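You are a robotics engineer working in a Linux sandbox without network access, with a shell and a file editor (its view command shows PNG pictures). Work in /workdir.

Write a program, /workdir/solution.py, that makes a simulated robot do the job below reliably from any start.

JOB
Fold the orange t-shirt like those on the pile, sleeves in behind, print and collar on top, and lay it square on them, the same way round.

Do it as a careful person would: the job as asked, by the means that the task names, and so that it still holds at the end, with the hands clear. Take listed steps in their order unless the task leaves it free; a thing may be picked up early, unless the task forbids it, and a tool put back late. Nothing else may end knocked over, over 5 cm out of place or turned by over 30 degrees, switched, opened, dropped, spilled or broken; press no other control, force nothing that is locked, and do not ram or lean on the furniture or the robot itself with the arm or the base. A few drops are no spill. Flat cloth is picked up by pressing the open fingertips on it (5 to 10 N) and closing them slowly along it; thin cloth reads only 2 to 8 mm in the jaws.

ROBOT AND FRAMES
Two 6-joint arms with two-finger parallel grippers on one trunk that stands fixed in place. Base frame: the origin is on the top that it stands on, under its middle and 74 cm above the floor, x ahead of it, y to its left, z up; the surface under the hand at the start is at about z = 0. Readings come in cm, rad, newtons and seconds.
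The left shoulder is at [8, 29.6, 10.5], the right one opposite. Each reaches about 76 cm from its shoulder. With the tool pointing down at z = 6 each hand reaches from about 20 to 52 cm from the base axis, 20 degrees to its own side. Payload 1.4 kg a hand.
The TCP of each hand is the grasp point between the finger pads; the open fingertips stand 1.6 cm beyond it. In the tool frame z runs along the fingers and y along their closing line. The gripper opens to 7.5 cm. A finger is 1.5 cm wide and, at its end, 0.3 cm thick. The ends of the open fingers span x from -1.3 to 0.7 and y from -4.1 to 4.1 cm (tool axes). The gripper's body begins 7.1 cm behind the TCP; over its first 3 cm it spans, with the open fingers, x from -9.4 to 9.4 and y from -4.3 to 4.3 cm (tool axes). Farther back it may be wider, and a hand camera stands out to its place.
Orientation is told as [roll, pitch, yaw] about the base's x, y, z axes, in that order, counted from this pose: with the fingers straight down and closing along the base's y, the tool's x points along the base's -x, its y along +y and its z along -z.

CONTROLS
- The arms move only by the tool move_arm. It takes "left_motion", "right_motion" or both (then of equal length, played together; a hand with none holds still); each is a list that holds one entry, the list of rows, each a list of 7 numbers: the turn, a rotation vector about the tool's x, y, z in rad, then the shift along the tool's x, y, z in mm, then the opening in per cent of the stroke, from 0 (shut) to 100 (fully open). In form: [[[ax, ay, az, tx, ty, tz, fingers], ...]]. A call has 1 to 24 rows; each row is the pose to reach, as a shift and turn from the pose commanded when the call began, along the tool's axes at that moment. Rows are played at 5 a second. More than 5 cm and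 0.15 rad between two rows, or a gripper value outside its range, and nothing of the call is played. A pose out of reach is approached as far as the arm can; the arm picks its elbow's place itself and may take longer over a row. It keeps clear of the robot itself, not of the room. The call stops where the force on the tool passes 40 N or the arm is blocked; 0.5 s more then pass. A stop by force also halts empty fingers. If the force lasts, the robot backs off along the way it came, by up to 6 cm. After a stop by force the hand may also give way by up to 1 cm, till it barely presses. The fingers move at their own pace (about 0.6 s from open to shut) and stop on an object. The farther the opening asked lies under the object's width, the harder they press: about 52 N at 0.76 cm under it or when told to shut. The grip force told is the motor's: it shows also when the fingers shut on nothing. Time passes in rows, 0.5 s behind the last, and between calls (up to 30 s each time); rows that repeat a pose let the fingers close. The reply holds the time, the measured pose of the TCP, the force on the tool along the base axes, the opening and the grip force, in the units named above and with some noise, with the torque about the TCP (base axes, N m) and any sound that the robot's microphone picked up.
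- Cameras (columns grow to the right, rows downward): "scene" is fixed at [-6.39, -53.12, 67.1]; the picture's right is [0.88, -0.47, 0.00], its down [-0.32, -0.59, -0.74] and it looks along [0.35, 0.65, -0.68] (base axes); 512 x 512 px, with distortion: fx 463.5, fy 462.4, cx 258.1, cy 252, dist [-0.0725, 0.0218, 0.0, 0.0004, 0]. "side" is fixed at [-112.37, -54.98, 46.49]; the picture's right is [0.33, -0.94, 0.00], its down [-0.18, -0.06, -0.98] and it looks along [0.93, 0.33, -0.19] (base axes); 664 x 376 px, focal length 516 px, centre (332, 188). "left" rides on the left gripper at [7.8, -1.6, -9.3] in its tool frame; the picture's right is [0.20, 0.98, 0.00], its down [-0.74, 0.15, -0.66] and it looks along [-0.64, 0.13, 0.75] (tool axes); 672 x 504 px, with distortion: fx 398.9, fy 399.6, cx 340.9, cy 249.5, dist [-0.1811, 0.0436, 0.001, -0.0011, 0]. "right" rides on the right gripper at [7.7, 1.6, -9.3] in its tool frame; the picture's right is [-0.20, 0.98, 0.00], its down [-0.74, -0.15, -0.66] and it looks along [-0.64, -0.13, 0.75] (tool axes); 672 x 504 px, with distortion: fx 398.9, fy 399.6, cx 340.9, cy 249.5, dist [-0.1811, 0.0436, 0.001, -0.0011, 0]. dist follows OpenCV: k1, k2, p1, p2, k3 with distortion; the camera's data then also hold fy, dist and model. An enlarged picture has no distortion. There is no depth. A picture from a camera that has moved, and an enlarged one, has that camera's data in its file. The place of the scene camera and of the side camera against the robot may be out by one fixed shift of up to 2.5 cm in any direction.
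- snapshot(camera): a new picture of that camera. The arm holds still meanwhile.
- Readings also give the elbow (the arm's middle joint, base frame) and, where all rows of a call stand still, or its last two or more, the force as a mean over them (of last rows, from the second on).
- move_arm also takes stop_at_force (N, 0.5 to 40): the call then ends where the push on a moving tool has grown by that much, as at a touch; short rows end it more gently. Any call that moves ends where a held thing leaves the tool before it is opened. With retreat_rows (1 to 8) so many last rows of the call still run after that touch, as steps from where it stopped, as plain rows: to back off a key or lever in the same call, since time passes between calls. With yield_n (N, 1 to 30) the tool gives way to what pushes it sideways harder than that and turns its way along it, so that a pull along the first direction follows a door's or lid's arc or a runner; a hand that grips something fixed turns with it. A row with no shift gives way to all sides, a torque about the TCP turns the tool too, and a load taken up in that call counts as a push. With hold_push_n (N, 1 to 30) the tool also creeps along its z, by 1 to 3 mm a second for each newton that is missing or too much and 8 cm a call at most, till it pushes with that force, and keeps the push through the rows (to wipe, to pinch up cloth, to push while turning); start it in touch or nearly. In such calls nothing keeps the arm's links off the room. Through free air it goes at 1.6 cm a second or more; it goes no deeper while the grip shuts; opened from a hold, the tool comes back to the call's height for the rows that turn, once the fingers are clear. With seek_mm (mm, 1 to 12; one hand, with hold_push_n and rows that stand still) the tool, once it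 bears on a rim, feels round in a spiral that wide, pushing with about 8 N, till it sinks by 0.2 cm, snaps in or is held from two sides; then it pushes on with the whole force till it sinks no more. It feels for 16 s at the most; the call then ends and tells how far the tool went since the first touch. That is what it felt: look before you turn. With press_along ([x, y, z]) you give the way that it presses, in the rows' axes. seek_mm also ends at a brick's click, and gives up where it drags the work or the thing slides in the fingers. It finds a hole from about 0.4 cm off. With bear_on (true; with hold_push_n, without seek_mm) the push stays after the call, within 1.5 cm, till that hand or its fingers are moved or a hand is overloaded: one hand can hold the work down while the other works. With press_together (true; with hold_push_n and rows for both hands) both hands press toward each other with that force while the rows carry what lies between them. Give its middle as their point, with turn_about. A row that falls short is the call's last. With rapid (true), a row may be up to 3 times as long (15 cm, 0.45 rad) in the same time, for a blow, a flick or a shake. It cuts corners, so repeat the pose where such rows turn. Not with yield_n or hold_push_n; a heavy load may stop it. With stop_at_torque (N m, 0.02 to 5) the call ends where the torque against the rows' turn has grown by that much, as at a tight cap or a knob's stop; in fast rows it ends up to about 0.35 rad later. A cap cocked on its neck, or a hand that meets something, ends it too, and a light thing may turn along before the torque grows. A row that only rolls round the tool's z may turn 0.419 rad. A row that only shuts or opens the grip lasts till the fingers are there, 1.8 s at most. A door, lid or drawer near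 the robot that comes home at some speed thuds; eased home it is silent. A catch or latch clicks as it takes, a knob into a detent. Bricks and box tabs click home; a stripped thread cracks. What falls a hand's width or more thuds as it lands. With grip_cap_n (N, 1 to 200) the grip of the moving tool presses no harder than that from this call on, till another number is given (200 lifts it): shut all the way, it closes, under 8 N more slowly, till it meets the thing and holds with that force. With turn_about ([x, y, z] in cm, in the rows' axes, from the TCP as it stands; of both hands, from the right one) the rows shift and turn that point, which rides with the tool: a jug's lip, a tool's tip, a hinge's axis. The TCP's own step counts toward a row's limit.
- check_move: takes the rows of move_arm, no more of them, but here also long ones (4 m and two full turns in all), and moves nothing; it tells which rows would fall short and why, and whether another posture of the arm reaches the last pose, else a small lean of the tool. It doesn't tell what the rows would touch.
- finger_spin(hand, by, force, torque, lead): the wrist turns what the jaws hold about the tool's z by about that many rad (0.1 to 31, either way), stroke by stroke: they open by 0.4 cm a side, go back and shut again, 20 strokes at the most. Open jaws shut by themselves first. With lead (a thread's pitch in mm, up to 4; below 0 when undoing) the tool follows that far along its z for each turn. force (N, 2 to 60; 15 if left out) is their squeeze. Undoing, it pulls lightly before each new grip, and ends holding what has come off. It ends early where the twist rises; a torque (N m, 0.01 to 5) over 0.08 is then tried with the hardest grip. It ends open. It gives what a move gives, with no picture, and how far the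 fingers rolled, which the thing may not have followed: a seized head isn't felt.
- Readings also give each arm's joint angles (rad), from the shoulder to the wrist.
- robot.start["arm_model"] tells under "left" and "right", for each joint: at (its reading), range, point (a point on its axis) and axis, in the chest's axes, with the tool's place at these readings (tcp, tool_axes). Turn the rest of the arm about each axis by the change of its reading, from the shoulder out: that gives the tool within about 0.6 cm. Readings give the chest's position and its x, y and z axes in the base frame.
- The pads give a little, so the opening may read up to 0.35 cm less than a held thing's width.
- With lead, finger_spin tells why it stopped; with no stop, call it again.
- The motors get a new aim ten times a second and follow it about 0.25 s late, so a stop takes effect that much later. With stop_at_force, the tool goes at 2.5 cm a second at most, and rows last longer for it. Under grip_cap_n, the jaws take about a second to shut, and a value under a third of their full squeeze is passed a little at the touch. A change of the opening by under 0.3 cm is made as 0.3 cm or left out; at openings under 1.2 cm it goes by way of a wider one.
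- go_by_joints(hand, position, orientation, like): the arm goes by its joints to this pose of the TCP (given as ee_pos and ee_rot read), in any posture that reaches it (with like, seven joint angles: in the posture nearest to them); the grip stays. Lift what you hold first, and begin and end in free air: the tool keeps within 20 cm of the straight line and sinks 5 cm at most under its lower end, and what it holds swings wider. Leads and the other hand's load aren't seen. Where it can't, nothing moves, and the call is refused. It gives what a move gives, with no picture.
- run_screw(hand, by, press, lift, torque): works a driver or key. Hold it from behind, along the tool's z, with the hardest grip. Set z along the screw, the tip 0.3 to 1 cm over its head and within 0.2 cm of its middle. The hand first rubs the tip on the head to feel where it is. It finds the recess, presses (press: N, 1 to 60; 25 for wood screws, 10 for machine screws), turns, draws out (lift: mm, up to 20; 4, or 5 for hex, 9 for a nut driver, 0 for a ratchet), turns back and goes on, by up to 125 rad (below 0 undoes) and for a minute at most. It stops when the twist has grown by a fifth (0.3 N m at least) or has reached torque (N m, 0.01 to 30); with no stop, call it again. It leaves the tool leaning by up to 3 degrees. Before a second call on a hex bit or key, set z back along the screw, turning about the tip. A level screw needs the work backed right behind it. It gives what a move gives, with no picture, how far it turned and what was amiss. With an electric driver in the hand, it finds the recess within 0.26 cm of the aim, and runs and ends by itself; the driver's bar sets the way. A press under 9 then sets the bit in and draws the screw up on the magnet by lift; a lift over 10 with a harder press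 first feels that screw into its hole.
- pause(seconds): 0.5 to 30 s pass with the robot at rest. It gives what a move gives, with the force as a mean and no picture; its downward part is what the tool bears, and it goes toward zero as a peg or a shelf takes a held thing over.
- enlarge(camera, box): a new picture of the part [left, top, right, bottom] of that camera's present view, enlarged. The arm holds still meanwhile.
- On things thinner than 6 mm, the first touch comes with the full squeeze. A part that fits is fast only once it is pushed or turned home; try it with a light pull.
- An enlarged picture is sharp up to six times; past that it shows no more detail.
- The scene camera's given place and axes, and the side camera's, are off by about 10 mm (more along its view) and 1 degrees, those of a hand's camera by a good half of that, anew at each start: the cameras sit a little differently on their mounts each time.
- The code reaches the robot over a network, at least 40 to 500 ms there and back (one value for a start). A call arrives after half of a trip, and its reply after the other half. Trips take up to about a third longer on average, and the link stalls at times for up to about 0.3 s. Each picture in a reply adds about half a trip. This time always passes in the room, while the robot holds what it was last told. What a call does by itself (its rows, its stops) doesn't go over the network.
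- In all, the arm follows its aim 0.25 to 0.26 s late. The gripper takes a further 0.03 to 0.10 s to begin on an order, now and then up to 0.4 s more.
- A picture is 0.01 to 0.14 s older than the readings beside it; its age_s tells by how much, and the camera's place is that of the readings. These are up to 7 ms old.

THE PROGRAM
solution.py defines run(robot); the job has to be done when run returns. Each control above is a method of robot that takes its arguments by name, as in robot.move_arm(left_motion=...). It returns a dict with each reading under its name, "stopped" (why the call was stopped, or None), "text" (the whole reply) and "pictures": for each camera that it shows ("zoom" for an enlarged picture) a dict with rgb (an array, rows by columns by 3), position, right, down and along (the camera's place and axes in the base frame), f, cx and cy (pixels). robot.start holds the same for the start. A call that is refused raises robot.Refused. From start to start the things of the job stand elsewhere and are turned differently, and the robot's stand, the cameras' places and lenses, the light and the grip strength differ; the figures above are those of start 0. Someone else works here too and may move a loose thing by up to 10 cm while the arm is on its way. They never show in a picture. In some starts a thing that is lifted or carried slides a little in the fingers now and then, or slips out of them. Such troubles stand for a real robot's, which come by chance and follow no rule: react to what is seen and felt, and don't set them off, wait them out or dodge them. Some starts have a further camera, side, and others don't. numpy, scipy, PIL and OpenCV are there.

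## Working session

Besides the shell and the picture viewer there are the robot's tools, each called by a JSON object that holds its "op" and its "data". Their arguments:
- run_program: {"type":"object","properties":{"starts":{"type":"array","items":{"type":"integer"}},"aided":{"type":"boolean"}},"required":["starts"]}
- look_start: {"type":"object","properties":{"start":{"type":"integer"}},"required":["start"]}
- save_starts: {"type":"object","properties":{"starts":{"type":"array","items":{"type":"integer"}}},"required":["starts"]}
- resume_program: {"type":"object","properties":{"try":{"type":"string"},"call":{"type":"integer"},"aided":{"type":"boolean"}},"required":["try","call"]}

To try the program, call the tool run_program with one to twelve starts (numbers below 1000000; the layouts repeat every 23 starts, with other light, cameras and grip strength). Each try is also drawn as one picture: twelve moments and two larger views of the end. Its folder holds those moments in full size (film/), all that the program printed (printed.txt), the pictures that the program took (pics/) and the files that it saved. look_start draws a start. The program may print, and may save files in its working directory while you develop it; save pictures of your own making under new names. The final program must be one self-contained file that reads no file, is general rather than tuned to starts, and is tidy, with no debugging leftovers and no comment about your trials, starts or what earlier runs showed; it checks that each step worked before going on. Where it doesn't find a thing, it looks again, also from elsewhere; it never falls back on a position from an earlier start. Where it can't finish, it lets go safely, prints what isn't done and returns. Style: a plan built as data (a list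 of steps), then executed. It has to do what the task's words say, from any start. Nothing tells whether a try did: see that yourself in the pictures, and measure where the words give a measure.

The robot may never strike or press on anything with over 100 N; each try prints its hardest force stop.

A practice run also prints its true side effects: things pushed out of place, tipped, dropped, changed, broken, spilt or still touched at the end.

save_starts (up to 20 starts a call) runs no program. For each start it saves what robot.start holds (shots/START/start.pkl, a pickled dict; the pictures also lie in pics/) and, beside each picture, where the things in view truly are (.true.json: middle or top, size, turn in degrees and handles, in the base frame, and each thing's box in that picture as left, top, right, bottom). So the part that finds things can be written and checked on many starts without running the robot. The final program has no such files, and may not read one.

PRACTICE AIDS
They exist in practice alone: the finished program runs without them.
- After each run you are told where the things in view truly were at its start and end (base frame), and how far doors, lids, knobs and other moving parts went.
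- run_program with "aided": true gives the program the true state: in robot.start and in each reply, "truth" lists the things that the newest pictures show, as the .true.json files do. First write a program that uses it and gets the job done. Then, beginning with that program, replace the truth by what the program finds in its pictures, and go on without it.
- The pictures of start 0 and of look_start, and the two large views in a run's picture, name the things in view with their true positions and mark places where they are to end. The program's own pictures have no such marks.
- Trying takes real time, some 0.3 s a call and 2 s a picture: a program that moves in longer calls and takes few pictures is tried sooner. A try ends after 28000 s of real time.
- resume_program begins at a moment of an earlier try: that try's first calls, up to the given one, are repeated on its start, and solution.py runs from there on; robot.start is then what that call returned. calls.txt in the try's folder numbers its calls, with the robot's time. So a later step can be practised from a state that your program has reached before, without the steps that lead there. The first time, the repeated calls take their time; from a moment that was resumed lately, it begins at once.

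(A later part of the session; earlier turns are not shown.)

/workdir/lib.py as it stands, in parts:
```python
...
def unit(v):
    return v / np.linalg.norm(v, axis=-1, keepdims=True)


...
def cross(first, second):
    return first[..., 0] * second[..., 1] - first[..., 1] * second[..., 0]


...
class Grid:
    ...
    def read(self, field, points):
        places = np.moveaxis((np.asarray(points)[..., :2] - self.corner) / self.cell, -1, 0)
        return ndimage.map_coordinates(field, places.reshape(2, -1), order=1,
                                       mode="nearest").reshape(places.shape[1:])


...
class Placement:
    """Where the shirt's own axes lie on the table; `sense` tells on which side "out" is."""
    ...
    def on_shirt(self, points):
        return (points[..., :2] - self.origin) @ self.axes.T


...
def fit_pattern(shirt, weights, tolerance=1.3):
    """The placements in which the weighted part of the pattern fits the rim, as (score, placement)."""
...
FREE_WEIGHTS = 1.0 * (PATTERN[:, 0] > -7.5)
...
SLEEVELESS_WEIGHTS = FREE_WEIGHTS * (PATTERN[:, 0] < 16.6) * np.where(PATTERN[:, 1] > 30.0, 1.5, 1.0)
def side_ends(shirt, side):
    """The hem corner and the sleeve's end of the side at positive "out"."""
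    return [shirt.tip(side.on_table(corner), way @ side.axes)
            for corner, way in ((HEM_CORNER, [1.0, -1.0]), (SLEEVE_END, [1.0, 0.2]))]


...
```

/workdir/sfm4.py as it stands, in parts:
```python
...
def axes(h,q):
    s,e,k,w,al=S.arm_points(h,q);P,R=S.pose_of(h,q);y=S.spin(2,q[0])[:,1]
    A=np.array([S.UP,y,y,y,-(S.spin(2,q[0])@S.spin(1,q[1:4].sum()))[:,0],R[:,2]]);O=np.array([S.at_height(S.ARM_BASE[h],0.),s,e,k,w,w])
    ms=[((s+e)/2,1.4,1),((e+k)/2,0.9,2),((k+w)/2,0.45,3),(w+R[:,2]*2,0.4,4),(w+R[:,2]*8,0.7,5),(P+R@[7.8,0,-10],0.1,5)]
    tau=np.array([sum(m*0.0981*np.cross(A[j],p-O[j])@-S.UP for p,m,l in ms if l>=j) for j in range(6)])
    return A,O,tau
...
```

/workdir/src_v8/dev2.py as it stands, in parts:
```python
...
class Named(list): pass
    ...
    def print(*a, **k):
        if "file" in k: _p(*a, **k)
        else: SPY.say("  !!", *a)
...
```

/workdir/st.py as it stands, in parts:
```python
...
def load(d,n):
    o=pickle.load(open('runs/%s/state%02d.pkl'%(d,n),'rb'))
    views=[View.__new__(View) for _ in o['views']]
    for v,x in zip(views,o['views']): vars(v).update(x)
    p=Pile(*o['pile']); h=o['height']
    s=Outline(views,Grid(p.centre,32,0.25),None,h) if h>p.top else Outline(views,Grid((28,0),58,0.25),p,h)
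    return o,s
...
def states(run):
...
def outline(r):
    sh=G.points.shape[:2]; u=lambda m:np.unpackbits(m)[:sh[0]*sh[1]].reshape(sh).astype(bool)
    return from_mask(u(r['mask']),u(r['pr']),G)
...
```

```bash
cd /workdir && export OMP_NUM_THREADS=1 && cat > u33.py <<'E'
from st import *
import sys
def calls(d):
    f='cache/calls_%s.pkl'%d
    if not os.path.exists(f):
        C=[]; h=open('runs/%s/log.pkl'%d,'rb')
        while 1:
            try: n,k,r,t=pickle.load(h)
            except EOFError: break
            r.pop('pictures',None); C.append((n,k,r,t))
        pickle.dump(C,open(f,'wb'))
    return pickle.load(open(f,'rb'))
def track(C,i,hand):
    o,F=C[i-1][2]['state']['command'][hand] if 0 else (None,None)
    rows=np.array(C[i][1][hand+'_motion'][0]); p,A=C[i][2]['state']['command'][hand]
    F=A@Rotation.from_rotvec(rows[-1,:3]).as_matrix().T; o=p-F@rows[-1,3:6]/10
    AX=F@Rotation.from_rotvec(rows[:,:3]).as_matrix(); return o+rows[:,3:6]@F.T/10+1.6*AX[:,:,2],AX
if __name__=='__main__':
  R=[]
  for run in sys.argv[1:]:
   for r in states(run):
    if not r['by'] or 'by_side' not in r['by']['name'] or ' 44.5 cost' not in r['by']['line'] or r['by']['broke']: continue
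    s=outline(r)
    if s.area<1100: continue
    score, side = fit_pattern(s, 0.25 * FREE_WEIGHTS + SLEEVELESS_WEIGHTS)[0]
    if score<.72: continue
    g=re.search(r'\[([^\]]*)\] (-?\d+) (-?1)',r['by']['line']); goal=Placement(np.array(list(map(float,g.group(1).split()))),np.radians(float(g.group(2))),int(g.group(3)))
    L=open('runs/%s/dev.txt'%r['d']).read().split('LOOK %d @'%(r['n']-1))[1].split('   span')[0].split('widths')[1].split('\n')
    W=L[0]; C=calls(r['d']); ids=[int(l.split()[0][1:]) for l in L[1:] if l.startswith('#')]
    hand={'L':'left','R':'right'}[list(r['by']['grips'])[1]]
    T=[track(C,i,hand) for i in ids]; P=np.concatenate([t[0] for t in T]); A=np.concatenate([t[1] for t in T])
    Q=np.c_[goal.on_shirt(P),P[:,2]]; i0=Q[:,2].argmax(); Q=Q[i0:]; A=A[i0:]
    e=side_ends(s,side); t=r['truth']; pt=pickle.load(open('runs/%s/mask%02d.pkl'%(r['d'],r['n']-1),'rb'))['truth']
    up=unit(np.array(pt['neck'])[:2]-np.mean(pt['own_corners'][:2],0)[:2]); gp=list(r['by']['grips'].values())[1]-pt['neck'][:2]
    at=lambda z:np.interp(-z,-Q[:,2],Q[:,0]); ang=lambda z:np.degrees(np.arctan(np.divide(*(goal.axes@A[np.abs(Q[:,2]-z).argmin()][:2,1])[::-1])))
    R.append((goal.on_shirt(e[1])[0],r['d'][9:],r['n'],hand[0],'p%2.0f'%s.print_area,'a%.0f'%s.area,'out@37,30,20',np.array([at(37),at(30),at(20)]),'yaw %.0f %.0f %.0f'%(ang(37),ang(20),ang(2)),'lean',goal.axes@A[-1][:2,2],'neck %.1f'%goal.on_shirt(np.array(t['neck']))[0],'grip %.1f %.1f'%(abs(cross(up,gp)),gp@up),W))
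  for x in sorted(R,key=lambda x:-x[0]): print('%.1f'%x[0],*x[1:])
E
python3 u33.py 042
```

```text
-26.9 420 14 l p 0 a1145 out@37,30,20 [-39.9 -33.3 -20.7] yaw -20 -13 -27 lean [0.3 0.5] neck -5.9 grip 8.7 -5.8  0.35 0.35
-29.4 416 6 l p10 a1172 out@37,30,20 [-37.8 -31.3 -19.4] yaw -10 -2 -19 lean [-0.2  0.3] neck -6.5 grip 7.1 -1.6  0.4 0.4
-29.5 420 16 l p 0 a1179 out@37,30,20 [-39.9 -33.3 -20.7] yaw -20 -13 -28 lean [0.3 0.5] neck -7.0 grip 9.8 -5.8  0.3 0.32
-29.6 419 24 l p 0 a1192 out@37,30,20 [-39.4 -32.5 -19.2] yaw -21 -13 -32 lean [0.2 0.6] neck -5.9 grip 8.8 -6.6  0.28 0.31
-30.4 423 28 l p 0 a1218 out@37,30,20 [-39.  -32.1 -20.6] yaw -14 -3 3 lean [0.  0.3] neck -10.5 grip 9.5 -4.8  0.39 0.34
-30.5 423 27 l p34 a1180 out@37,30,20 [-39.3 -32.4 -20.9] yaw -17 -5 2 lean [0.1 0.3] neck -9.1 grip 9.1 -2.8  0.36 0.42
-30.6 424 14 l p 0 a1185 out@37,30,20 [-38.5 -31.6 -19.7] yaw 9 2 -14 lean [-0.2 -0.3] neck -8.8 grip 8.9 -4.8  0.3 0.27
-30.7 424 12 l p 0 a1183 out@37,30,20 [-38.5 -31.5 -19.6] yaw 5 1 -15 lean [-0.2 -0.3] neck -8.8 grip 8.6 -3.8  0.3 0.3
-31.4 420 4 r p11 a1262 out@37,30,20 [-38.3 -31.2 -18.5] yaw -43 -23 -35 lean [-0.2 -0.2] neck -4.4 grip 8.4 -3.4  0.23 0.3
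-31.5 420 5 r p 0 a1254 out@37,30,20 [-38.2 -31.2 -18.8] yaw -24 -7 -12 lean [-0.3 -0.2] neck -6.8 grip 10.5 -5.0  0.3 0.3
-31.8 419 25 l p24 a1211 out@37,30,20 [-39.5 -32.5 -19.1] yaw -20 -14 -35 lean [0.2 0.6] neck -5.4 grip 8.3 -4.8  0.28 0.25
-31.9 420 15 l p21 a1250 out@37,30,20 [-39.6 -33.  -20.7] yaw -19 -14 -28 lean [0.3 0.5] neck -6.6 grip 8.0 -3.8  0.32 0.3
-32.2 419 8 l p 0 a1246 out@37,30,20 [-39.5 -32.6 -19.3] yaw -20 -12 -31 lean [0.2 0.6] neck -6.3 grip 8.7 -7.0  0.28 0.31
-32.4 417 20 l p 0 a1270 out@37,30,20 [-40.  -33.1 -19.6] yaw -19 -11 -30 lean [0.2 0.6] neck -7.4 grip 9.4 -6.8  0.27 0.43
-32.4 424 13 l p38 a1235 out@37,30,20 [-38.5 -31.6 -19.7] yaw 9 2 -14 lean [-0.2 -0.3] neck -7.8 grip 7.3 -5.6  0.33 0.39
-32.6 418 11 l p 0 a1251 out@37,30,20 [-38.8 -31.7 -19.9] yaw 6 11 -10 lean [-0.2  0.3] neck -7.7 grip 10.0 -3.4  0.32 0.3
-32.8 423 12 l p 0 a1244 out@37,30,20 [-39.  -32.  -20.5] yaw -17 -7 1 lean [0.1 0.3] neck -11.5 grip 11.1 -3.4  0.49 0.36
-32.9 419 23 l p14 a1258 out@37,30,20 [-39.2 -32.3 -19.1] yaw -19 -13 -34 lean [0.2 0.6] neck -6.2 grip 9.3 -3.4  0.31 0.25
-33.2 424 19 r p11 a1200 out@37,30,20 [-38.7 -31.8 -19.9] yaw -14 -4 -11 lean [-0.3  0.2] neck -8.5 grip 7.5 -4.1  0.33 0.45
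-33.2 431 30 r p15 a1282 out@37,30,20 [-39.  -32.6 -21.2] yaw -7 -0 -5 lean [-0.3 -0.2] neck -9.5 grip 8.2 -3.0  0.38 0.32
-33.3 420 13 l p27 a1242 out@37,30,20 [-40.1 -33.3 -20.9] yaw -13 -4 -10 lean [0.3 0.5] neck -8.1 grip 9.8 -3.3  0.23 0.3
-33.4 417 19 l p31 a1306 out@37,30,20 [-39.8 -33.2 -19.6] yaw -18 -11 -33 lean [0.2 0.6] neck -8.3 grip 9.5 -3.9  0.43 0.27
-33.8 419 7 l p17 a1278 out@37,30,20 [-39.3 -32.3 -18.8] yaw -19 -13 -35 lean [0.2 0.6] neck -7.2 grip 9.5 -4.0  0.31 0.28
-34.0 416 12 l p17 a1285 out@37,30,20 [-38.1 -31.5 -19.6] yaw -12 -4 -20 lean [-0.2  0.3] neck -9.1 grip 9.7 -3.3  0.34 0.41
-34.0 435 22 l p 0 a1301 out@37,30,20 [-38.7 -31.8 -19.8] yaw -6 -6 -19 lean [-0.4 -0.3] neck -10.2 grip 11.2 -4.7  0.25 0.3
-34.2 417 4 r p 0 a1282 out@37,30,20 [-40.6 -33.2 -19.3] yaw -17 -14 -21 lean [0.3 0.5] neck -7.6 grip 8.2 -2.0  0.41 0.48
-34.2 418 12 l p11 a1339 out@37,30,20 [-38.8 -31.7 -19.9] yaw -11 -3 -19 lean [-0.3  0.3] neck -7.7 grip 8.9 -6.1  0.32 0.32
-34.3 424 20 r p 0 a1245 out@37,30,20 [-38.6 -31.8 -19.9] yaw -13 -3 -10 lean [-0.3  0.2] neck -9.7 grip 9.4 -5.7  0.39 0.45
-34.3 424 22 r p 0 a1305 out@37,30,20 [-38.7 -31.8 -19.9] yaw -14 -4 -11 lean [-0.3  0.2] neck -8.9 grip 9.0 -4.7  0.39 0.36
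-34.4 426 14 l p 0 a1349 out@37,30,20 [-39.  -32.2 -20.4] yaw 2 -4 -18 lean [-0.3 -0.3] neck -9.3 grip 10.5 -4.4  0.29 0.36
-34.4 418 13 l p 0 a1353 out@37,30,20 [-38.7 -31.7 -19.9] yaw -12 -4 -19 lean [-0.3  0.3] neck -8.9 grip 10.1 -5.3  0.46 0.3
-34.4 415 7 r p 0 a1334 out@37,30,20 [-37.8 -30.9 -19.6] yaw -13 -4 -4 lean [0.1 0.2] neck -8.9 grip 9.3 -6.1  0.29 0.34
-34.7 426 21 r p 0 a1295 out@37,30,20 [-38.  -31.  -19.2] yaw -28 -20 -8 lean [-0.2  0.1] neck -9.7 grip 9.8 -1.8  0.38 0.43
-34.7 416 13 l p 0 a1338 out@37,30,20 [-38.1 -31.5 -19.6] yaw -11 -3 -20 lean [-0.2  0.3] neck -10.1 grip 8.6 -4.5  0.29 0.31
-34.7 426 4 l p 0 a1320 out@37,30,20 [-38.9 -32.  -20.2] yaw -1 -4 -20 lean [-0.3 -0.3] neck -9.1 grip 6.0 -3.6  0.34 0.38
-34.7 415 6 r p17 a1324 out@37,30,20 [-37.7 -30.9 -19.6] yaw -12 -3 -5 lean [0.1 0.2] neck -8.1 grip 5.8 -0.7  0.29 0.34
-35.0 423 7 l p 0 a1263 out@37,30,20 [-38.9 -32.1 -20.6] yaw -15 -4 2 lean [0.  0.3] neck -10.4 grip 9.9 -4.6  0.39 0.39
-35.1 431 31 r p 0 a1356 out@37,30,20 [-39.1 -32.7 -21.4] yaw -7 0 -5 lean [-0.3 -0.2] neck -10.6 grip 8.3 -5.2  0.42 0.38
-35.2 424 21 r p23 a1317 out@37,30,20 [-38.6 -31.8 -19.9] yaw -15 -4 -11 lean [-0.3  0.2] neck -10.0 grip 8.9 -5.9  0.42 0.36
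```

```bash
cd /workdir && export OMP_NUM_THREADS=1 && cat > u34.py <<'E'
from st import *
import sys
for s in (415,416,418,424):
    f=sorted(glob.glob('runs/042_start%d/mask*.pkl'%s))[-1]; o=pickle.load(open(f,'rb'))
    if s==416: print(o['truth']); print(o['piles'])
    else: print({k:v for k,v in o['truth'].items() if 'size' in k})
E
python3 u34.py; for s in 415 416 417 418 424 426; do echo == $s; grep -E "TRUE hem|   packet \[|   pile" runs/042_start$s/brief.txt | grep -v "packet \[.... 4" | awk '!s[substr($0,1,22)]++' | cut -c1-200 | head -8; done; cat runs/042_start416/printed.txt | tail -5
```

```text
{}
{'name': 'orange t-shirt', 'centre': [21.7, -50.8, 5.6], 'corners': [[29.8, -64.1, 4.9], [34.5, -43.7, 4.0], [16.6, -37.9, 5.8], [8.8, -56.9, 5.2]], 'top_z': 8.1, 'own_corners': [[34.9, -48.1, 4.8], [32.4, -57.8, 5.1], [18.5, -50.7, 6.1], [26.0, -44.0, 6.4]], 'lies_open': 0.27, 'neck': [31.9, -54.7, 5.3]}
[{'name': 'folded orange t-shirt', 'centre': [23.3, -51.9, 3.1], 'size': [21.5, 24.4, 2.1], 'yaw': -107.0, 'tilt': 0, 'foot_top_z': [2.1, 4.1]}, {'name': 'folded orange t-shirt', 'centre': [23.2, -51.6, 1.0], 'size': [21.5, 24.4, 2.1], 'yaw': -109.0, 'tilt': 0, 'foot_top_z': [-0.2, 2.2]}]
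{}
{}
== 415
   pile [-19.3 -19.8] -107.0 [20.6 22.3] 4.0 true ([-19.2, -19.8], -105.0) ([-19.3, -19.3], -107.0)
   TRUE hem, sleeves [ 2.7 24.4] [-6.4 25.3] [-0.9 11.8] [ 5.6 12.5] neck [ 0.2 26.5] corners [-10.3   3.7] [-9.3 26.3] [12.1 25.3] [10.8  3. ] top 4.3
   packet [22.5 23.1] fill 0.99 beyond 1.3 [1.6 7.3] [-0.4 21.1] crease 0.0
   pile [-19.6 -19.8] -106.5 [20.6 22.3] 4.0 true ([-19.2, -19.8], -105.0) ([-19.3, -19.3], -107.0)
   packet [21.5 22.1] fill 0.99 beyond 1.5 [2.1 6. ] [-0.4 19.9] crease 0.0
   packet [21.5 22.4] fill 0.98 beyond 1.2 [1.7 6.5] [-0.9 19.9] crease 0.0
   pile [-19.5 -19.8] -108.5 [20.5 22.2] 4.0 true ([-19.2, -19.8], -105.0) ([-19.3, -19.3], -107.0)
== 416
   pile [ 22.8 -52.4] -109.0 [20.5 22.8] 4.0 true ([23.3, -51.9], -107.0) ([23.2, -51.6], -109.0)
   TRUE hem, sleeves [ 6.8 28.1] [-2.3 27.4] [-0.4 15.1] [ 8.2 18.9] neck [ 1.2 26.3] corners [-10.5  27.2] [10.8 28.4] [11.4  6. ] [-8.9  4.2] top 4.2
   packet [21.  22.3] fill 1.00 beyond 1.5 [-1.1  6.4] [ 0.3 19.8] crease 0.0
   pile [ 22.9 -52.4] -108.5 [20.4 22.7] 4.0 true ([23.3, -51.9], -107.0) ([23.2, -51.6], -109.0)
   packet [20.5 22.2] fill 0.99 beyond 1.4 [-1.2  6.3] [-0.2 20.1] crease 0.2
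== 417
   pile [ 43.  -31.2] -38.0 [20.3 22.4] 4.0 true ([42.2, -31.5], -37.0) ([41.6, -30.8], -39.0)
   TRUE hem, sleeves [ 5.4 25.3] [-0.  22.6] [-9.6 15.1] [ 7.4 14.8] neck [-0.6 24.5] corners [-8.7 24.3] [10.2 25.4] [11.5  3.6] [-8.   2.8] top 5.9
   packet [20.1 23.5] fill 0.94 beyond 1.0 [-0.6  7.9] [-3.6 21.1] crease 0.2
   packet [20.6 22.1] fill 0.98 beyond 1.5 [-0.8  6.9] [-1.6 19.9] crease 0.1
   pile [ 42.8 -31.3] -40.0 [20.5 22.2] 4.0 true ([42.2, -31.5], -37.0) ([41.6, -30.8], -39.0)
   packet [20.4 21.8] fill 0.99 beyond 1.6 [-1.1  5.9] [-0.7 19.9] crease 0.6
   packet [20.3 21.4] fill 0.99 beyond 1.9 [-1.1  5.8] [-0.9 20.7] crease 2.4
   packet [20.4 21.3] fill 0.99 beyond 1.9 [-1.1  5.8] [-0.7 20.8] crease 2.3
== 418
   pile [ 28.9 -49.8] -88.5 [20.3 22.6] 4.0 true ([27.2, -49.5], -86.0) ([27.2, -49.0], -89.0)
   TRUE hem, sleeves [ 3.  25.4] [-1.1 23.9] [-0.4 13.1] [ 8.  17.9] neck [-0.7 24.8] corners [-11.   25.3] [ 8.9 25.4] [8.6 3.7] [-10.    3.4] top 4.4
   packet [21.3 21.9] fill 1.00 beyond 1.3 [-0.5  8.4] [ 0.2 21.9] crease 0.0
   pile [ 29.  -49.8] -87.5 [20.2 22.8] 4.0 true ([27.2, -49.5], -86.0) ([27.2, -49.0], -89.0)
   packet [20.7 22.8] fill 0.96 beyond 1.1 [-0.4  8.4] [ 0.1 21.9] crease 0.0
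   pile [ 29.1 -49.8] -86.5 [20.1 22.6] 4.0 true ([27.3, -49.1], -85.0) ([27.4, -48.5], -88.0)
== 424
   pile [ 28.3 -28.1] -113.0 [20.3 22.2] 4.0 true ([29.3, -27.9], -109.0) ([29.1, -27.5], -111.0)
   TRUE hem, sleeves [ 0.3 23.7] [-4.4 25.1] [-0.3 15.8] [ 4.4 14.8] neck [-1.3 26.1] corners [-11.    3.7] [-9.8 26.1] [ 8.8 25.6] [9.1 3.5] top 4.3
   packet [20.7 22.2] fill 0.97 beyond 1.3 [0.7 7.1] [ 0.1 20.9] crease 0.0
   pile [ 28.  -28.1] -112.0 [20.2 22.4] 4.0 true ([29.3, -27.9], -109.0) ([29.1, -27.5], -111.0)
   packet [21.7 21.3] fill 1.00 beyond 1.5 [-0.5  6.2] [ 0.4 20.3] crease 0.0
   packet [21.4 21.6] fill 0.98 beyond 1.4 [0.5 6.9] [ 0.2 20.5] crease 0.0
   pile [ 28.3 -27.9] -111.5 [20. 22.] 4.0 true ([29.3, -27.9], -109.0)
   packet [21.1 21.8] fill 0.98 beyond 1.4 [0.5 6.9] [-0.2 20.7] crease 0.0
== 426
   pile [-19.6 -14.8] -123.5 [20.9 22.8] 4.0 true ([-18.5, -15.6], -121.0) ([-17.8, -14.9], -124.0)
   TRUE hem, sleeves [ 7.  25.2] [-2.2 23.5] [-2.3  9.7] [ 7.8 10.7] neck [ 0.4 23.8] corners [-10.3   2.9] [-10.5  24.6] [10.7 26. ] [9.7 2.8] top 5.1
   packet [22.3 22.7] fill 0.98 beyond 1.0 [-1.6  6.7] [-0.6 20.1] crease 0.0
   pile [-19.2 -15.2] -124.5 [20.9 22.3] 4.0 true ([-18.5, -15.6], -121.0) ([-17.8, -14.9], -124.0)
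   packet [22.6 22.7] fill 0.98 beyond 1.5 [-1.6  8. ] [ 0.6 21.6] crease 0.2
   pile [-19.3 -15.3] -123.5 [21.1 22.3] 4.0 true ([-18.5, -15.6], -121.0) ([-17.8, -14.9], -124.0)
   packet [22.  22.5] fill 0.98 beyond 1.0 [1.2 7. ] [ 0. 21.] crease 0.2
```

```bash
cd /workdir && export OMP_NUM_THREADS=1 && cat src/p5_eyes.py | sed -n 1,400p | grep -n "def \|class " ; ls runs/042_start416/ runs/042_start416/film | head -80 | tr '\n' ' '; grep -n "snap\|enla" runs/042_start416/dev.txt | tail -32 | cut -c1-40 | tr '\n' ';'; ls runs/042_start416/pics | tail -40 | tr '\n' ' '
```

```text
3:def cloth_map(views, grid, height, pile=None):
18:def fit_rectangle(points, about):
30:class Pile:
33:    def __init__(self, centre, collar, size, top):
37:    def distance(self, points):
42:def find_pile(views, grid, top=4.0, other=None):
60:def locate(views, scores, least, grid, height):
62:    def peak(score):
79:def offsets(radius, cell):
83:def mean_under(kernel, values, seen):
89:def find_emblem(views, near, radius, height):
99:def find_collar(views, emblem, way):
114:def find_marks(views, shape, height):
121:def crease_area(views, shape, size, collar):
129:class Outline:
132:    def __init__(self, views, grid, pile, height=0.4):
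151:    def nearest(self, point):
154:    def tip(self, near, way):
158:    def inward(self, point, radius=5.0):
164:    def rim_at(self, heights):
169:    def corners(self):
179:    def rectangle(self, like):
185:def ring(centre, radius):
193:class Eyes:
196:    def __init__(self, robot, arms):
209:    def camera_at(self, hand, joints):
215:    def take(self, cameras):
220:    def view_from(self, camera):
233:    def correct(self, errors, views):
244:    def viewpoints(self, hand, points, distance, weights=None, other=None, refine=()):
250:        def aiming(joints, place, frame):
257:        def rate(joints):
278:    def visit(self, hand, joints, points):
285:    def look_around(self, hand, points, count, distance, variety=2.0, refine=()):
304:    def close_ups(self, folded):
310:    def overlook(self, points):
312:        def plan(hand, chance):
326:    def outline(self, expected, height=0.4):
339:def shaded(place, points, balls, radii):
346:def nearest_hand(point):
350:def survey(arms, eyes):
354:    def measure_room(margin):
358:    def cloth_patches():
runs/042_start416/: brief.txt calls.txt dev.txt film film.png log.pkl mask00.pkl mask01.pkl mask02.pkl mask03.pkl mask04.pkl mask05.pkl mask06.pkl mask07.pkl mask08.pkl mask09.pkl mask10.pkl mask11.pkl mask12.pkl mask13.pkl mask14.pkl mask15.pkl mask16.pkl mask17.pkl mask18.pkl mask19.pkl mask20.pkl pics printed.txt solution.py state00.pkl state01.pkl state02.pkl state03.pkl state04.pkl state05.pkl state06.pkl state07.pkl state08.pkl state09.pkl state10.pkl state11.pkl state12.pkl state13.pkl state14.pkl state15.pkl state16.pkl state17.pkl state18.pkl state19.pkl state20.pkl top00.png top01.png top02.png top03.png top04.png top05.png top06.png top07.png top08.png top09.png top10.png top11.png top12.png top13.png top14.png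 top15.png top16.png top17.png top18.png top19.png top20.png  runs/042_start416/film: 00_0s.png 01_33s.png 02_56s.png 03_97s.png 04_124s.png 373:#305 look15 snap real=2012;386:#312 work snap real=2055;387:#313 work snap real=2060;389:#315 work snap real=2111;390:#316 work snap real=2115;395:#321 look16 snap real=2141;396:#322 look16 snap real=2142;403:#325 work snap real=2147;406:#328 work snap real=2150;409:#331 work snap real=2155;419:#338 work snap real=2208;420:#339 work snap real=2212;425:#344 look17 snap real=2236;426:#345 look17 snap real=2237;434:#348 work snap real=2241;437:#351 work snap real=2244;440:#354 work snap real=2247;450:#361 work snap real=2302;451:#362 work snap real=2306;454:#365 work snap real=2475;455:#366 work snap real=2481;460:#371 look18 snap real=2540;463:#374 look18 snap real=2543;466:#377 look18 snap real=2547;482:#384 work snap real=2594;488:#390 look19 snap real=2637;491:#393 look19 snap real=2643;494:#396 look19 snap real=2646;508:#402 work snap real=2688;514:#408 look20 snap real=2729;517:#411 look20 snap real=2733;520:#414 look20 snap real=2736;391_left.json 391_left.png 392_right.json 392_right.png 395_right.json 395_right.png 398_right.json 398_right.png 401_right.json 401_right.png 408_left.json 408_left.png 409_right.json 409_right.png 413_left.json 413_left.png 414_right.json 414_right.png 419_right.json 419_right.png 422_right.json 422_right.png 425_right.json 425_right.png 433_right.json 433_right.png 439_right.json 439_right.png 442_right.json 442_right.png 445_right.json 445_right.png 451_right.json 451_right.png 458_right.json 458_right.png 461_right.json 461_right.png 464_right.json 464_right.png 
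```

```bash
cd /workdir && export OMP_NUM_THREADS=1 && sed -n 1,184p src/p5_eyes.py; sed -n 300,345p src/p5_eyes.py; P=runs/042_start416/pics; rm -f v/m.png; python3 mont.py v/m.png 3 0.9 $P/419_right.png $P/422_right.png $P/425_right.png $P/458_right.png $P/461_right.png $P/464_right.png
```

```text
def cloth_map(views, grid, height, pile=None):
    """How surely each cell is cloth (0 to 1), leaving out a pile, and which cells any of the views shows."""
    cloth, seen = np.zeros((2,) + grid.points.shape[:2])
    for view in views:
        weight = view.steepness(grid) * (view.from_above(shrunk(view.clear, 2), grid, height) > 0.99)
        share = view.from_above(view.cloth, grid, height)
        if pile:
            passing = grid.points + (view.place[:2] - grid.points) * (pile.top - height) / (view.place[2] - height)
            beside = pile.distance(grid.points) > 1.2
            weight, share = weight * ~(beside & (share > 0.5) & (pile.distance(passing) < 1.2)), share * beside
        cloth += weight * share
        seen += weight
    return cloth / np.maximum(seen, 1e-9), seen > 0.03


def fit_rectangle(points, about):
    """The middle, the bearing (near a given one), and the width and length of a rectangle full of points."""
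    angles = about + np.radians(np.arange(-45, 45, 0.5))
    axes = heading(np.stack([angles - np.pi / 2, angles], 1))
    low, high = np.percentile(axes @ points[::1 + len(points) // 4000].T, [2, 98], axis=-1)
    best = (high - low).prod(1).argmin()
    return (low + high)[best] / 2 @ axes[best], angles[best], (high - low)[best] / 0.96


FOLDED_THICKNESS = 2.0


class Pile:
    """The folded shirts: their middle, the bearing of their collars, their size and height."""

    def __init__(self, centre, collar, size, top):
        self.centre, self.collar, self.size, self.top = centre, collar, size, top
        self.axes = heading(np.array([collar - np.pi / 2, collar]))

    def distance(self, points):
        beyond = np.abs((points - self.centre) @ self.axes.T) - self.size / 2
        return np.linalg.norm(np.maximum(beyond, 0), axis=-1) + np.minimum(beyond.max(-1), 0)


def find_pile(views, grid, top=4.0, other=None):
    """The rectangle of cloth that bears the round print, which lies toward its folded end."""
    cloth, seen = cloth_map(views, grid, top - 1.0, other)
    solid = ndimage.binary_fill_holes(shrunk(grown(cloth > 0.5, 1.5 / grid.cell), 1.5 / grid.cell))
    for core in blobs(shrunk(solid, 6 / grid.cell), 20 / grid.cell ** 2):
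        mask = solid & grown(core, 8 / grid.cell)
        centre, angle, size = fit_rectangle(grid.points[mask], 0.0)
        if mask.sum() * grid.cell ** 2 < 0.88 * size.prod() or seen[grown(mask, 1 / grid.cell) & ~mask].mean() < 0.85:
            continue
        emblem = find_emblem(views, centre, 7.0, top)
        if emblem is not None:
            turns = angle + np.arange(4) * np.pi / 2
            quarter = (heading(turns) @ (emblem[:2] - centre)).argmin()
            return Pile(centre, wrap(turns[quarter]), size[::-1] if quarter % 2 else size,
                        FOLDED_THICKNESS * max(round(emblem[2] / FOLDED_THICKNESS), 2))
    return None


def locate(views, scores, least, grid, height):
    """The point in space, near some height, where the views score best; None if they all score too little."""
    def peak(score):
        return grid.points[blobs(score > 0.95 * score.max(), 1)[0]].mean(0)

    if np.max(scores) <= least:
        return None
    near = np.linalg.norm(grid.points - peak(max(scores, key=np.max)), axis=-1) < 3.0
    rows, sides = [0.45 * UP], [0.45 * height]
    for view, score in zip(views, near * scores):
        if score.max() > least:
            spot = peak(score)
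            slope = (view.place[:2] - spot) / (view.place[2] - height)
            weight = min(2 * score.max() / least - 1.9, 1) / (1 + 2 * slope @ slope)
            rows += list(weight * np.c_[np.eye(2), -slope])
            sides += list(weight * (spot - slope * height))
    return np.linalg.lstsq(rows, sides, rcond=None)[0]


def offsets(radius, cell):
    return Grid((0, 0), (int(radius / cell) + 0.5) * cell, cell).points + cell / 2


def mean_under(kernel, values, seen):
    """The mean of the values that are seen under a kernel around each cell; it fades where little is seen."""
    kernel = kernel / kernel.sum()
    return cv2.filter2D(values * seen, -1, kernel) / np.maximum(cv2.filter2D(seen, -1, kernel), 0.65)


def find_emblem(views, near, radius, height):
    """The middle of the round white print."""
    grid, scores = Grid(near, radius + 6, 0.25), []
    distance = np.linalg.norm(offsets(5.5, grid.cell), axis=-1)
    for view in views:
        cloth = [view.from_above(mask, grid, height) for mask in (view.cloth, view.clear)]
        scores.append(mean_under(np.abs(distance - 4.9) < 0.6, *cloth) + mean_under(distance < 3.6, 1 - cloth[0], cloth[1]) - 1)
    return locate(views, (np.linalg.norm(grid.points - near, axis=-1) < radius) * scores, 0.55, grid, height)


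def find_collar(views, emblem, way):
    """The middle of the arc that the collar's seam forms, in about some direction from the emblem."""
    grid, height, scores = Grid(emblem[:2] + 12 * way, 12, 0.125), emblem[2] - 1.0, []
    around, out = offsets(8.0, grid.cell), grid.points - emblem[:2]
    distance = np.linalg.norm(around, axis=-1)
    seam, chest = ((np.abs(distance - radius) < width) & (around @ way < -0.3 * distance)
                   for radius, width in ((5.7, 0.15), (7.1, 0.4)))
    for view in views:
        lines = cv2.dilate(np.clip(view.shading(grid, height, 0.7) / 0.1 - 0.3, 0, 1), disc(3))
        seen = view.from_above(view.clear, grid, height)
        scores.append(mean_under(seam, lines, seen) - 0.7 * mean_under(chest, lines, seen))
    allowed = (np.abs(np.linalg.norm(out, axis=-1) - 13.6) < 1.8) & (np.abs(cross(out, way)) < 6)
    return locate(views, allowed * scores, 0.4, grid, height)


def find_marks(views, shape, height):
    """The emblem and the collar of a packet that lies about on some axes, if both show."""
    emblem = find_emblem(views, shape.on_table([0, 7.0]), 7.0, height)
    collar = None if emblem is None else find_collar(views, emblem, shape.axes[1])
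    return None if collar is None else np.array([emblem, collar])


def crease_area(views, shape, size, collar):
    """How many square cm of deep creases there are on a packet, away from its rim and its collar."""
    grid = Grid(shape.on_table([0, size[1] / 2]), 16, 0.125)
    inner = ((np.abs(shape.on_shirt(grid.points) - [0, size[1] / 2 + 0.5]) < size / 2 - [2.0, 3.0]).all(-1)
             & (np.linalg.norm(grid.points - collar[:2], axis=-1) > 6.5))
    return max((inner & (view.shading(grid, collar[2], 1.25) > 0.3)).sum() for view in views) * grid.cell ** 2


class Outline:
    """The loose shirt as seen from above."""

    def __init__(self, views, grid, pile, height=0.4):
        self.views, self.grid, self.height = views, grid, height
        cloth, seen = cloth_map(views, grid, height, pile)
        nearest = ndimage.distance_transform_edt(~seen, return_indices=True)
        cloth = (cloth[tuple(nearest[1])] > 0.5) & (nearest[0] * grid.cell < 6)
        parts = blobs(ndimage.binary_fill_holes(grown(shrunk(cloth, 1), 1)), 150 / grid.cell ** 2)
        if not parts:
            raise Failure("the shirt is not to be seen")
        self.mask = parts[0]
        self.print = self.mask & seen & ~cloth
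        self.print_area = self.print.sum() * grid.cell ** 2
        self.area, self.centre = self.mask.sum() * grid.cell ** 2, grid.points[self.mask].mean(0)
        self.depth = grid.cell * (ndimage.distance_transform_edt(self.mask)
                                  - ndimage.distance_transform_edt(~self.mask))
        self.outward = -unit(np.stack(np.gradient(ndimage.gaussian_filter(self.depth, 0.6 / grid.cell)), -1) + 1e-9)
        rim = max(cv2.findContours(self.mask.astype(np.uint8), cv2.RETR_EXTERNAL, cv2.CHAIN_APPROX_NONE)[0], key=len)
        self.rim = grid.points[rim[:, 0, 1], rim[:, 0, 0]]
        self.unseen = self.rim[~shrunk(seen, 2)[rim[:, 0, 1], rim[:, 0, 0]]]

    def nearest(self, point):
        return self.rim[np.linalg.norm(self.rim - point, axis=1).argmin()]

    def tip(self, near, way):
        """The point of the rim near a place that stands out farthest in a direction."""
        return self.rim[((self.rim - near) @ unit(way) - 0.06 * ((self.rim - near) ** 2).sum(1)).argmax()]

    def inward(self, point, radius=5.0):
        """The way from a point of the rim into the cloth."""
        points = self.grid.points[self.mask]
        distance = np.linalg.norm(points - point, axis=1)
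        return unit(points[distance < distance.min() + radius].mean(0) - point)

    def rim_at(self, heights):
        """The rim as it would be if it lay at other heights."""
        place = np.mean([view.place for view in self.views], 0)
        return self.rim + np.multiply.outer((np.array(heights) - self.height) / (place[2] - self.height), place[:2] - self.rim)

    def corners(self):
        """The places where the rim stands out, as (angle by which it turns there, point), the sharpest first."""
        tips, corners = self.rim[(self.rim @ heading(np.radians(np.arange(0, 360, 3))).T).argmax(0)], []
        while len(tips):
            near = np.linalg.norm(tips[:, None] - tips, axis=-1) < 4.0
            group = near[near.sum(1).argmax()]
            corners.append((np.radians(3) * group.sum(), self.nearest(tips[group].mean(0))))
            tips = tips[~group]
        return corners

    def rectangle(self, like):
        """The placement and the size of the rectangle that the cloth fills, turned about like another."""
        centre, angle, size = fit_rectangle(self.grid.points[self.mask], like.collar)
        return Placement(centre - size[1] / 2 * heading(angle), angle, like.sense), size


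                    raise
                chosen.append(spare.pop(0))
        return views

    def close_ups(self, folded):
        """Pictures from right above folded cloth, given as a pile."""
        spots = offsets(0.62, 0.15).reshape(-1, 2)
        points = at_height(folded.centre + spots * folded.size @ folded.axes, folded.top)
        return self.look_around(nearest_hand(folded.centre), points, 3, 46.0, 0.7, (0.25, 0.15, 0.1))

    def overlook(self, points):
        """Pictures from both hands that show points between them."""
        def plan(hand, chance):
            joints, cost, hidden = self.viewpoints(hand, points, 50.0)
            apart = np.linalg.norm(balls_of(hand, joints)[..., :2] - ARM_BASE[OTHER[hand]], axis=-1).min(1)
            first = (cost - 0.03 * apart + chance * self.arms.random.random(len(cost))).argmin()
            second, more, _ = self.viewpoints(OTHER[hand], points, 50.0, 0.15 + hidden[first], joints[first])
            return cost[first] + more[0], {hand: joints[first], OTHER[hand]: second[0]}

        for chance in (0.0, 3.0, 10.0):
            with contextlib.suppress(Failure):
                self.arms.travel(min((plan(hand, chance) for hand in HANDS), key=lambda plan: plan[0])[1],
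                                 dict.fromkeys(HANDS, STROKE))
                return self.take(HANDS)
        raise Failure("the cameras cannot be brought over the table")

    def outline(self, expected, height=0.4):
        """Look at the shirt, expected around some points, till all its rim has been seen."""
        views = []
        for _ in range(3):
            views += self.overlook(expected[::1 + len(expected) // 40])
            shirt = Outline(views, Grid((28, 0), 58, 0.25), self.arms.room.pile, height)
            if len(shirt.unseen) < 12:
                break
            expected = shirt.unseen[::len(shirt.unseen) // 10]
            expected = np.concatenate([expected + step for step in 3.0 * heading(np.arange(3) * 2.1)])
        return shirt


def shaded(place, points, balls, radii):
    """Which points lie behind balls, seen from a place; either may come as many at once."""
    rays, toward = unit(points - place[..., None, :]), balls - place[..., None, :]
    reach = np.sqrt(np.maximum((toward ** 2).sum(-1) - (radii + 1.5) ** 2, 1.0))
    return (rays @ np.swapaxes(toward, -1, -2) > reach[..., None, :]).any(-1)
```

View /workdir/v/m.png

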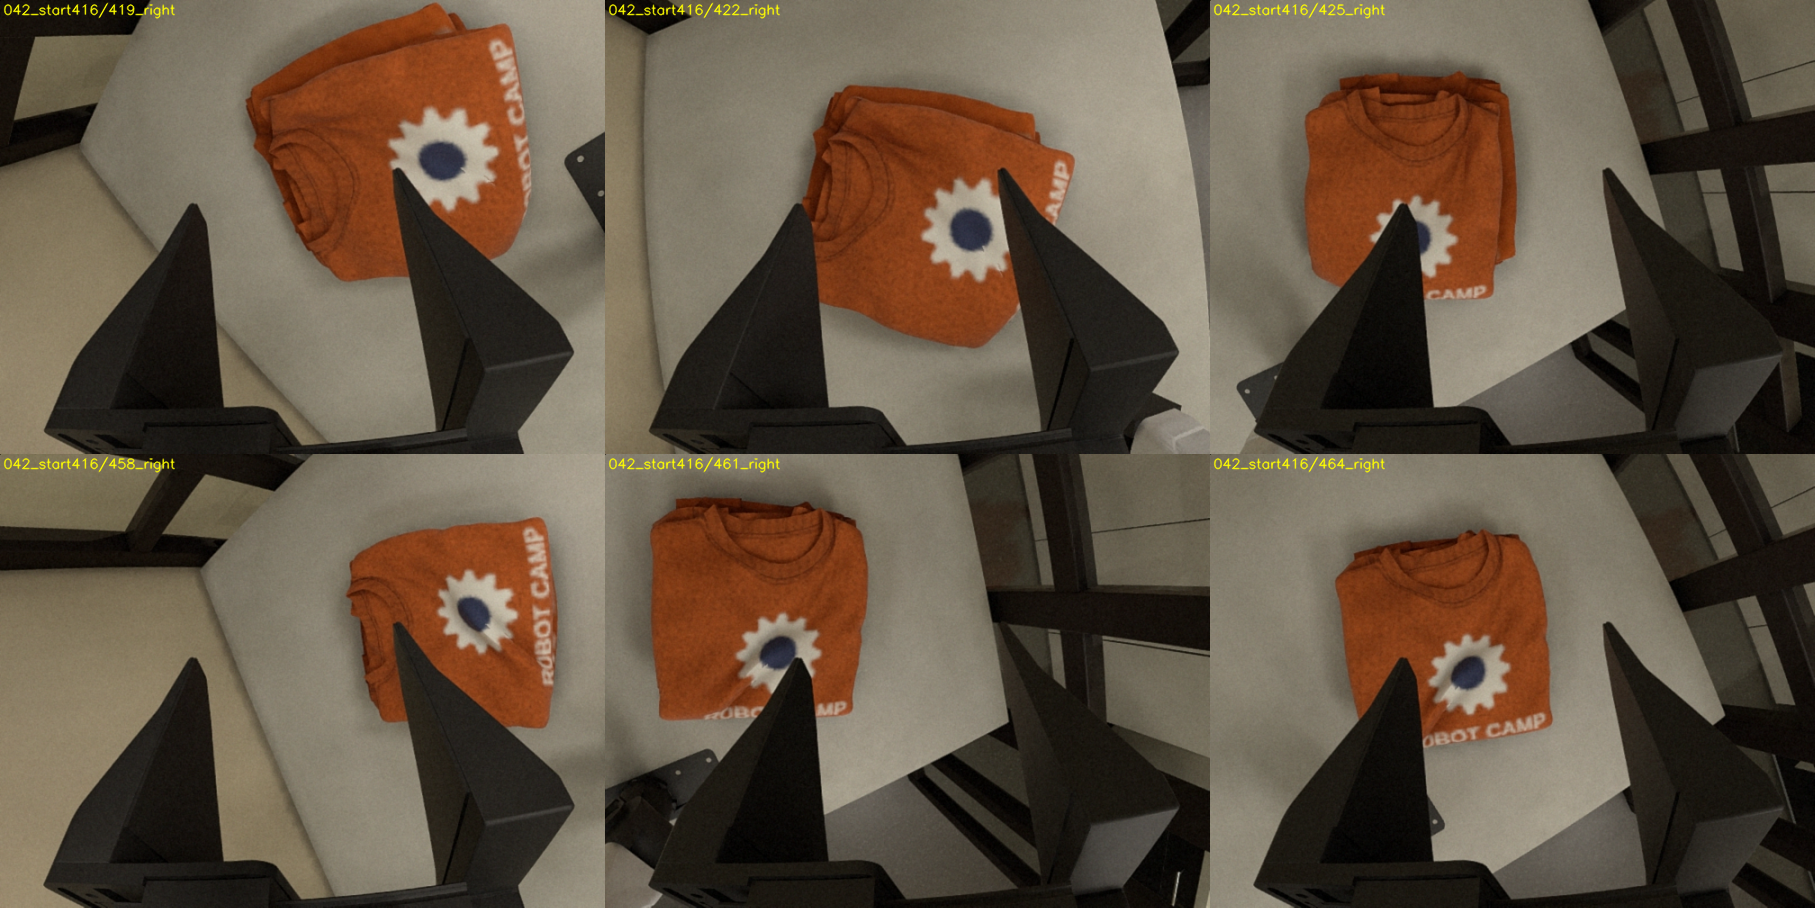

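```bash
cd /workdir && export OMP_NUM_THREADS=1 && for s in 415 416 417 418 424; do grep -A4 "> deliv" runs/042_start$s/brief.txt | grep -E "turn" | tr '\n' ' '; grep -B1 "too little" runs/042_start$s/dev.txt | grep -o " w[0-9][0-9.]*" | tail -2 | tr '\n' ' '; grep -A4 "> deliv" runs/042_start$s/brief.txt | grep widths; echo; done; cat ed.py dry4.py u26.py u28.py
```

```text
   turn/miss/lean -2/-2/11 -2/14/11  w0.0  w0.19    widths 0.46 0.72

   turn/miss/lean 21/1/37 21/-1/7    turn/miss/lean 20/6/37 20/-1/8  w0.43  w0.67    widths 0.56 0.76

   turn/miss/lean 27/-2/21 27/-0/14  w0.1  w0.28 
   turn/miss/lean 40/-9/37 40/-1/7    turn/miss/lean 41/-7/37 41/-1/8  w0.48  w0.41    widths 0.69 0.57

   turn/miss/lean -34/-0/7 -34/1/17    turn/miss/lean -37/-0/8 -37/-0/21  w0.42  w0.36    widths 0.78 0.51

import glob
def F(n): return glob.glob('/workdir/src/%s*.py'%n)[0]
def sub(n,a,b):
    f=F(n); s=open(f).read(); assert a in s,(f,a); open(f,'w').write(s.replace(a,b))
def between(n,a,b,new):
    f=F(n); s=open(f).read(); i=s.index(a); j=s.index(b,i) if b else len(s); open(f,'w').write(s[:i]+new+s[j:])
# planning-only chain from the work place on:  dry4.py seed layouts...
from maps import *
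import lib,sys,time,st
np.set_printoptions(precision=1, suppress=True)
W=18.8; rng=np.random.default_rng(int(sys.argv[1])); ims=[]
def noisy(P,s=1.0):
    c=P.on_table([0,15]); a=P.collar+s*0.05*rng.normal(); return Placement(c+s*1.2*rng.normal(size=2)-15*heading(a),a,P.sense)
SH=[np.minimum(PATTERN,[W/2,99]),np.clip(PATTERN,[-W/2,-9],[W/2,99]),CORNERS*[W+1.5,22.8]]
Job.find_pile_again=lambda *a:None
for k in map(int,sys.argv[2:]):
    t=time.process_time(); job=Job.__new__(Job); job.room=room=room_of(k); job.random=rng; job.width=W; job.tries=0; job.balked=[]; out='L%d'%k; shapes=[]
    places=sorted(((*p,h) for h in (HANDS,HANDS[::-1]) for p in placements(lambda s:spread_cost(room,s,W,h),rng)),key=lambda p:p[0])
    P=noisy(places[0][1]); n=0; job.free_place=P.on_table([-3,23])
    for _ in range(9):
        poly=P.on_table(SH[n]); job.shirt=s=st.from_mask(inside(poly,st.G.points),np.zeros(st.G.points.shape[:2],bool),st.G); s.views=0; lib.find_marks=lambda v,sh,h:at_height(P.on_table([[0,7.5],[0,21.5]]),h); lib.crease_area=lambda *a:0; shapes.append((poly,[(200,0,0),(0,140,0),(0,0,255)][n]))
        job.form=[lambda:as_half_open(s,W),lambda:as_strip(s,P,W),lambda:as_packet(s,P,np.array([W+1.5,22.8]))][n]()
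        if not job.form: out+=' noform'; break
        for options,cov,known in PLAN[n+1].propose(job):
            m=possible(room,options)
            if m: break
        else: out+=' STUCK'; break
        slid=list(known)==['shape']; miss=max(abs(Rotation.from_matrix(m.route.wishes[-1,i].T@pose_of(h,m.route.ways[h][-1])[1]).as_rotvec()[2]) for i,h in enumerate(m.grips))
        if slid: G=known['shape']; out+=' slide(%.0f,%.0f)'%(np.linalg.norm(G.on_table([0,15])-P.on_table([0,15])),np.degrees(wrap(G.collar-P.collar))); P=noisy(G,.4); job.tries+=1; continue
        out+=' %s%.1f/%.0f'%('FHD'[n],m.cost,np.degrees(miss)); n+=1; job.tries=0
        if n==2: P=noisy(folded(P),.4)
        if n==3: out+=' short %.1f'%np.linalg.norm(known["shape"].origin-square_on(room.pile,job.form.size).origin); break
    print(out,'cpu%.0f'%(time.process_time()-t),flush=True); cv2.imwrite('/tmp/map%02d.png'%k,mapimg(room,shapes,'L%d'%k,0.38))
from maps import *
import lib,sys,time,st
np.set_printoptions(precision=1, suppress=True, linewidth=200)
k=int(sys.argv[1]); room=room_of(k); rng=np.random.default_rng(0); pile=room.pile
print('pile',pile.centre,np.degrees(pile.collar),pile.size,pile.top,'walls',[(round(np.degrees(bearing(n))),o) for n,o in room.walls+room.edges])
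size=np.array([float(sys.argv[2]),22.8])
goal,slant=landing(pile,size,np.zeros(2)); print('slant',slant,goal.origin)
cov=box(size[0],0,size[1])
for c,P in placements(lambda p:packet_cost(room,p,size[0])+room.overlap(p.on_table(cov))+99*(p.sense>0),rng,count=3):
    H=P.on_table([[s*size[0]/2,PACKET_HOLD] for s in (1,-1)])
    o=delivery(P,H,goal,slant,pile.top)
    print('P',P.origin,'%.0f'%np.degrees(P.collar),'%.1f'%c)
    for cost,post in sorted(pinch_choices(room,o[0]),key=lambda c:c[0]):
        r=Route(room,{h:g.path for h,g in o[0].items()},{h:w[3]+(w[1]-w[2])/2 for h,w in post.items()},{h:upright(pose_of(h,w[3])[1]) for h,w in post.items()})
        J=np.stack([r.ways[h] for h in r.hands],1); pos,_,lee=r.measure(J)
        first=np.array([post[h][3]+(post[h][1]-post[h][2])/2 for h in r.hands])
        half=r.measure(J-np.diff(J,axis=0,prepend=first[None])/2)[2]
        print('  %.1f'%cost,r.possible,'rc %.1f'%r.cost,'pos %.1f'%np.abs(pos).max(),np.unravel_index(np.abs(pos).argmax(),pos.shape)[0],'lee %.1f'%lee.min(),[int(i) for i in np.unravel_index(lee.argmin(),lee.shape)],lee.shape,'half %.1f'%half.min())
        if len(sys.argv)>3:
            for i in range(len(J)):
                T=[tip_of(h,J[i,n]) for n,h in enumerate(r.hands)]
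                print(i,*[f"{T[n][0]} m{T[n][0]-r.aims[i,n]} z{T[n][1][:2,2]} j{J[i,n][[0,4,5]]}" for n in (0,1)],'%.1f %d %.1f'%(lee[i].min(),lee[i].argmin(),half[i].min()))
            sys.exit()
from maps import *
import lib,sys,time,st
np.set_printoptions(precision=1, suppress=True, linewidth=200)
k=int(sys.argv[1]); rng=np.random.default_rng(0)
if len(sys.argv)>2: lib.PASSAGE=np.array(eval(sys.argv[2]),float)
out=[];ok=[]
for n in range(16):
    room=room_of(k); p=room.pile; pile=room.pile=Pile(p.centre+.5*rng.normal(size=2),p.collar+.02*rng.normal(),p.size,4.0)
    size=np.array([20.5,22.8])+.6*rng.normal(size=2); goal,slant=landing(pile,size,np.zeros(2))
    a=np.radians(-32+9*rng.normal()); P=Placement(np.array([31.,3.])+2*rng.normal(size=2)-15*heading(a),a,-1)
    o=delivery(P,P.on_table([[s*size[0]/2,PACKET_HOLD] for s in (1,-1)]),goal,slant,pile.top)
    cost,post=sorted(pinch_choices(room,o[0]),key=lambda c:c[0])[0]
    r=Route(room,{h:g.path for h,g in o[0].items()},{h:w[3]+(w[1]-w[2])/2 for h,w in post.items()},{h:upright(pose_of(h,w[3])[1]) for h,w in post.items()})
    J=np.stack([r.ways[h] for h in r.hands],1); pos,_,lee=r.measure(J)
    first=np.array([post[h][3]+(post[h][1]-post[h][2])/2 for h in r.hands])
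    half=r.measure(J-np.diff(J,axis=0,prepend=first[None])/2)[2]
    if r.possible: ok.append((r.cost,np.abs(np.diff(J,axis=0)).max(),slant,*(goal.origin-square_on(pile,size).origin)@pile.axes.T))
    else: out.append('%.0f p%.1f@%d l%.1f%s h%.1f%s'%(np.degrees(a),np.abs(pos).max(),np.abs(pos).max(1).argmax()-len(J),lee.min(),(int(lee.min(1).argmin()-len(J)),int(lee.min(0).argmin())),half.min(),(int(half.min(1).argmin()-len(J)),int(half.min(0).argmin()))))
print(k,sys.argv[2:],len(ok),np.mean(ok,0),*out[:5],sep=' | ')
```

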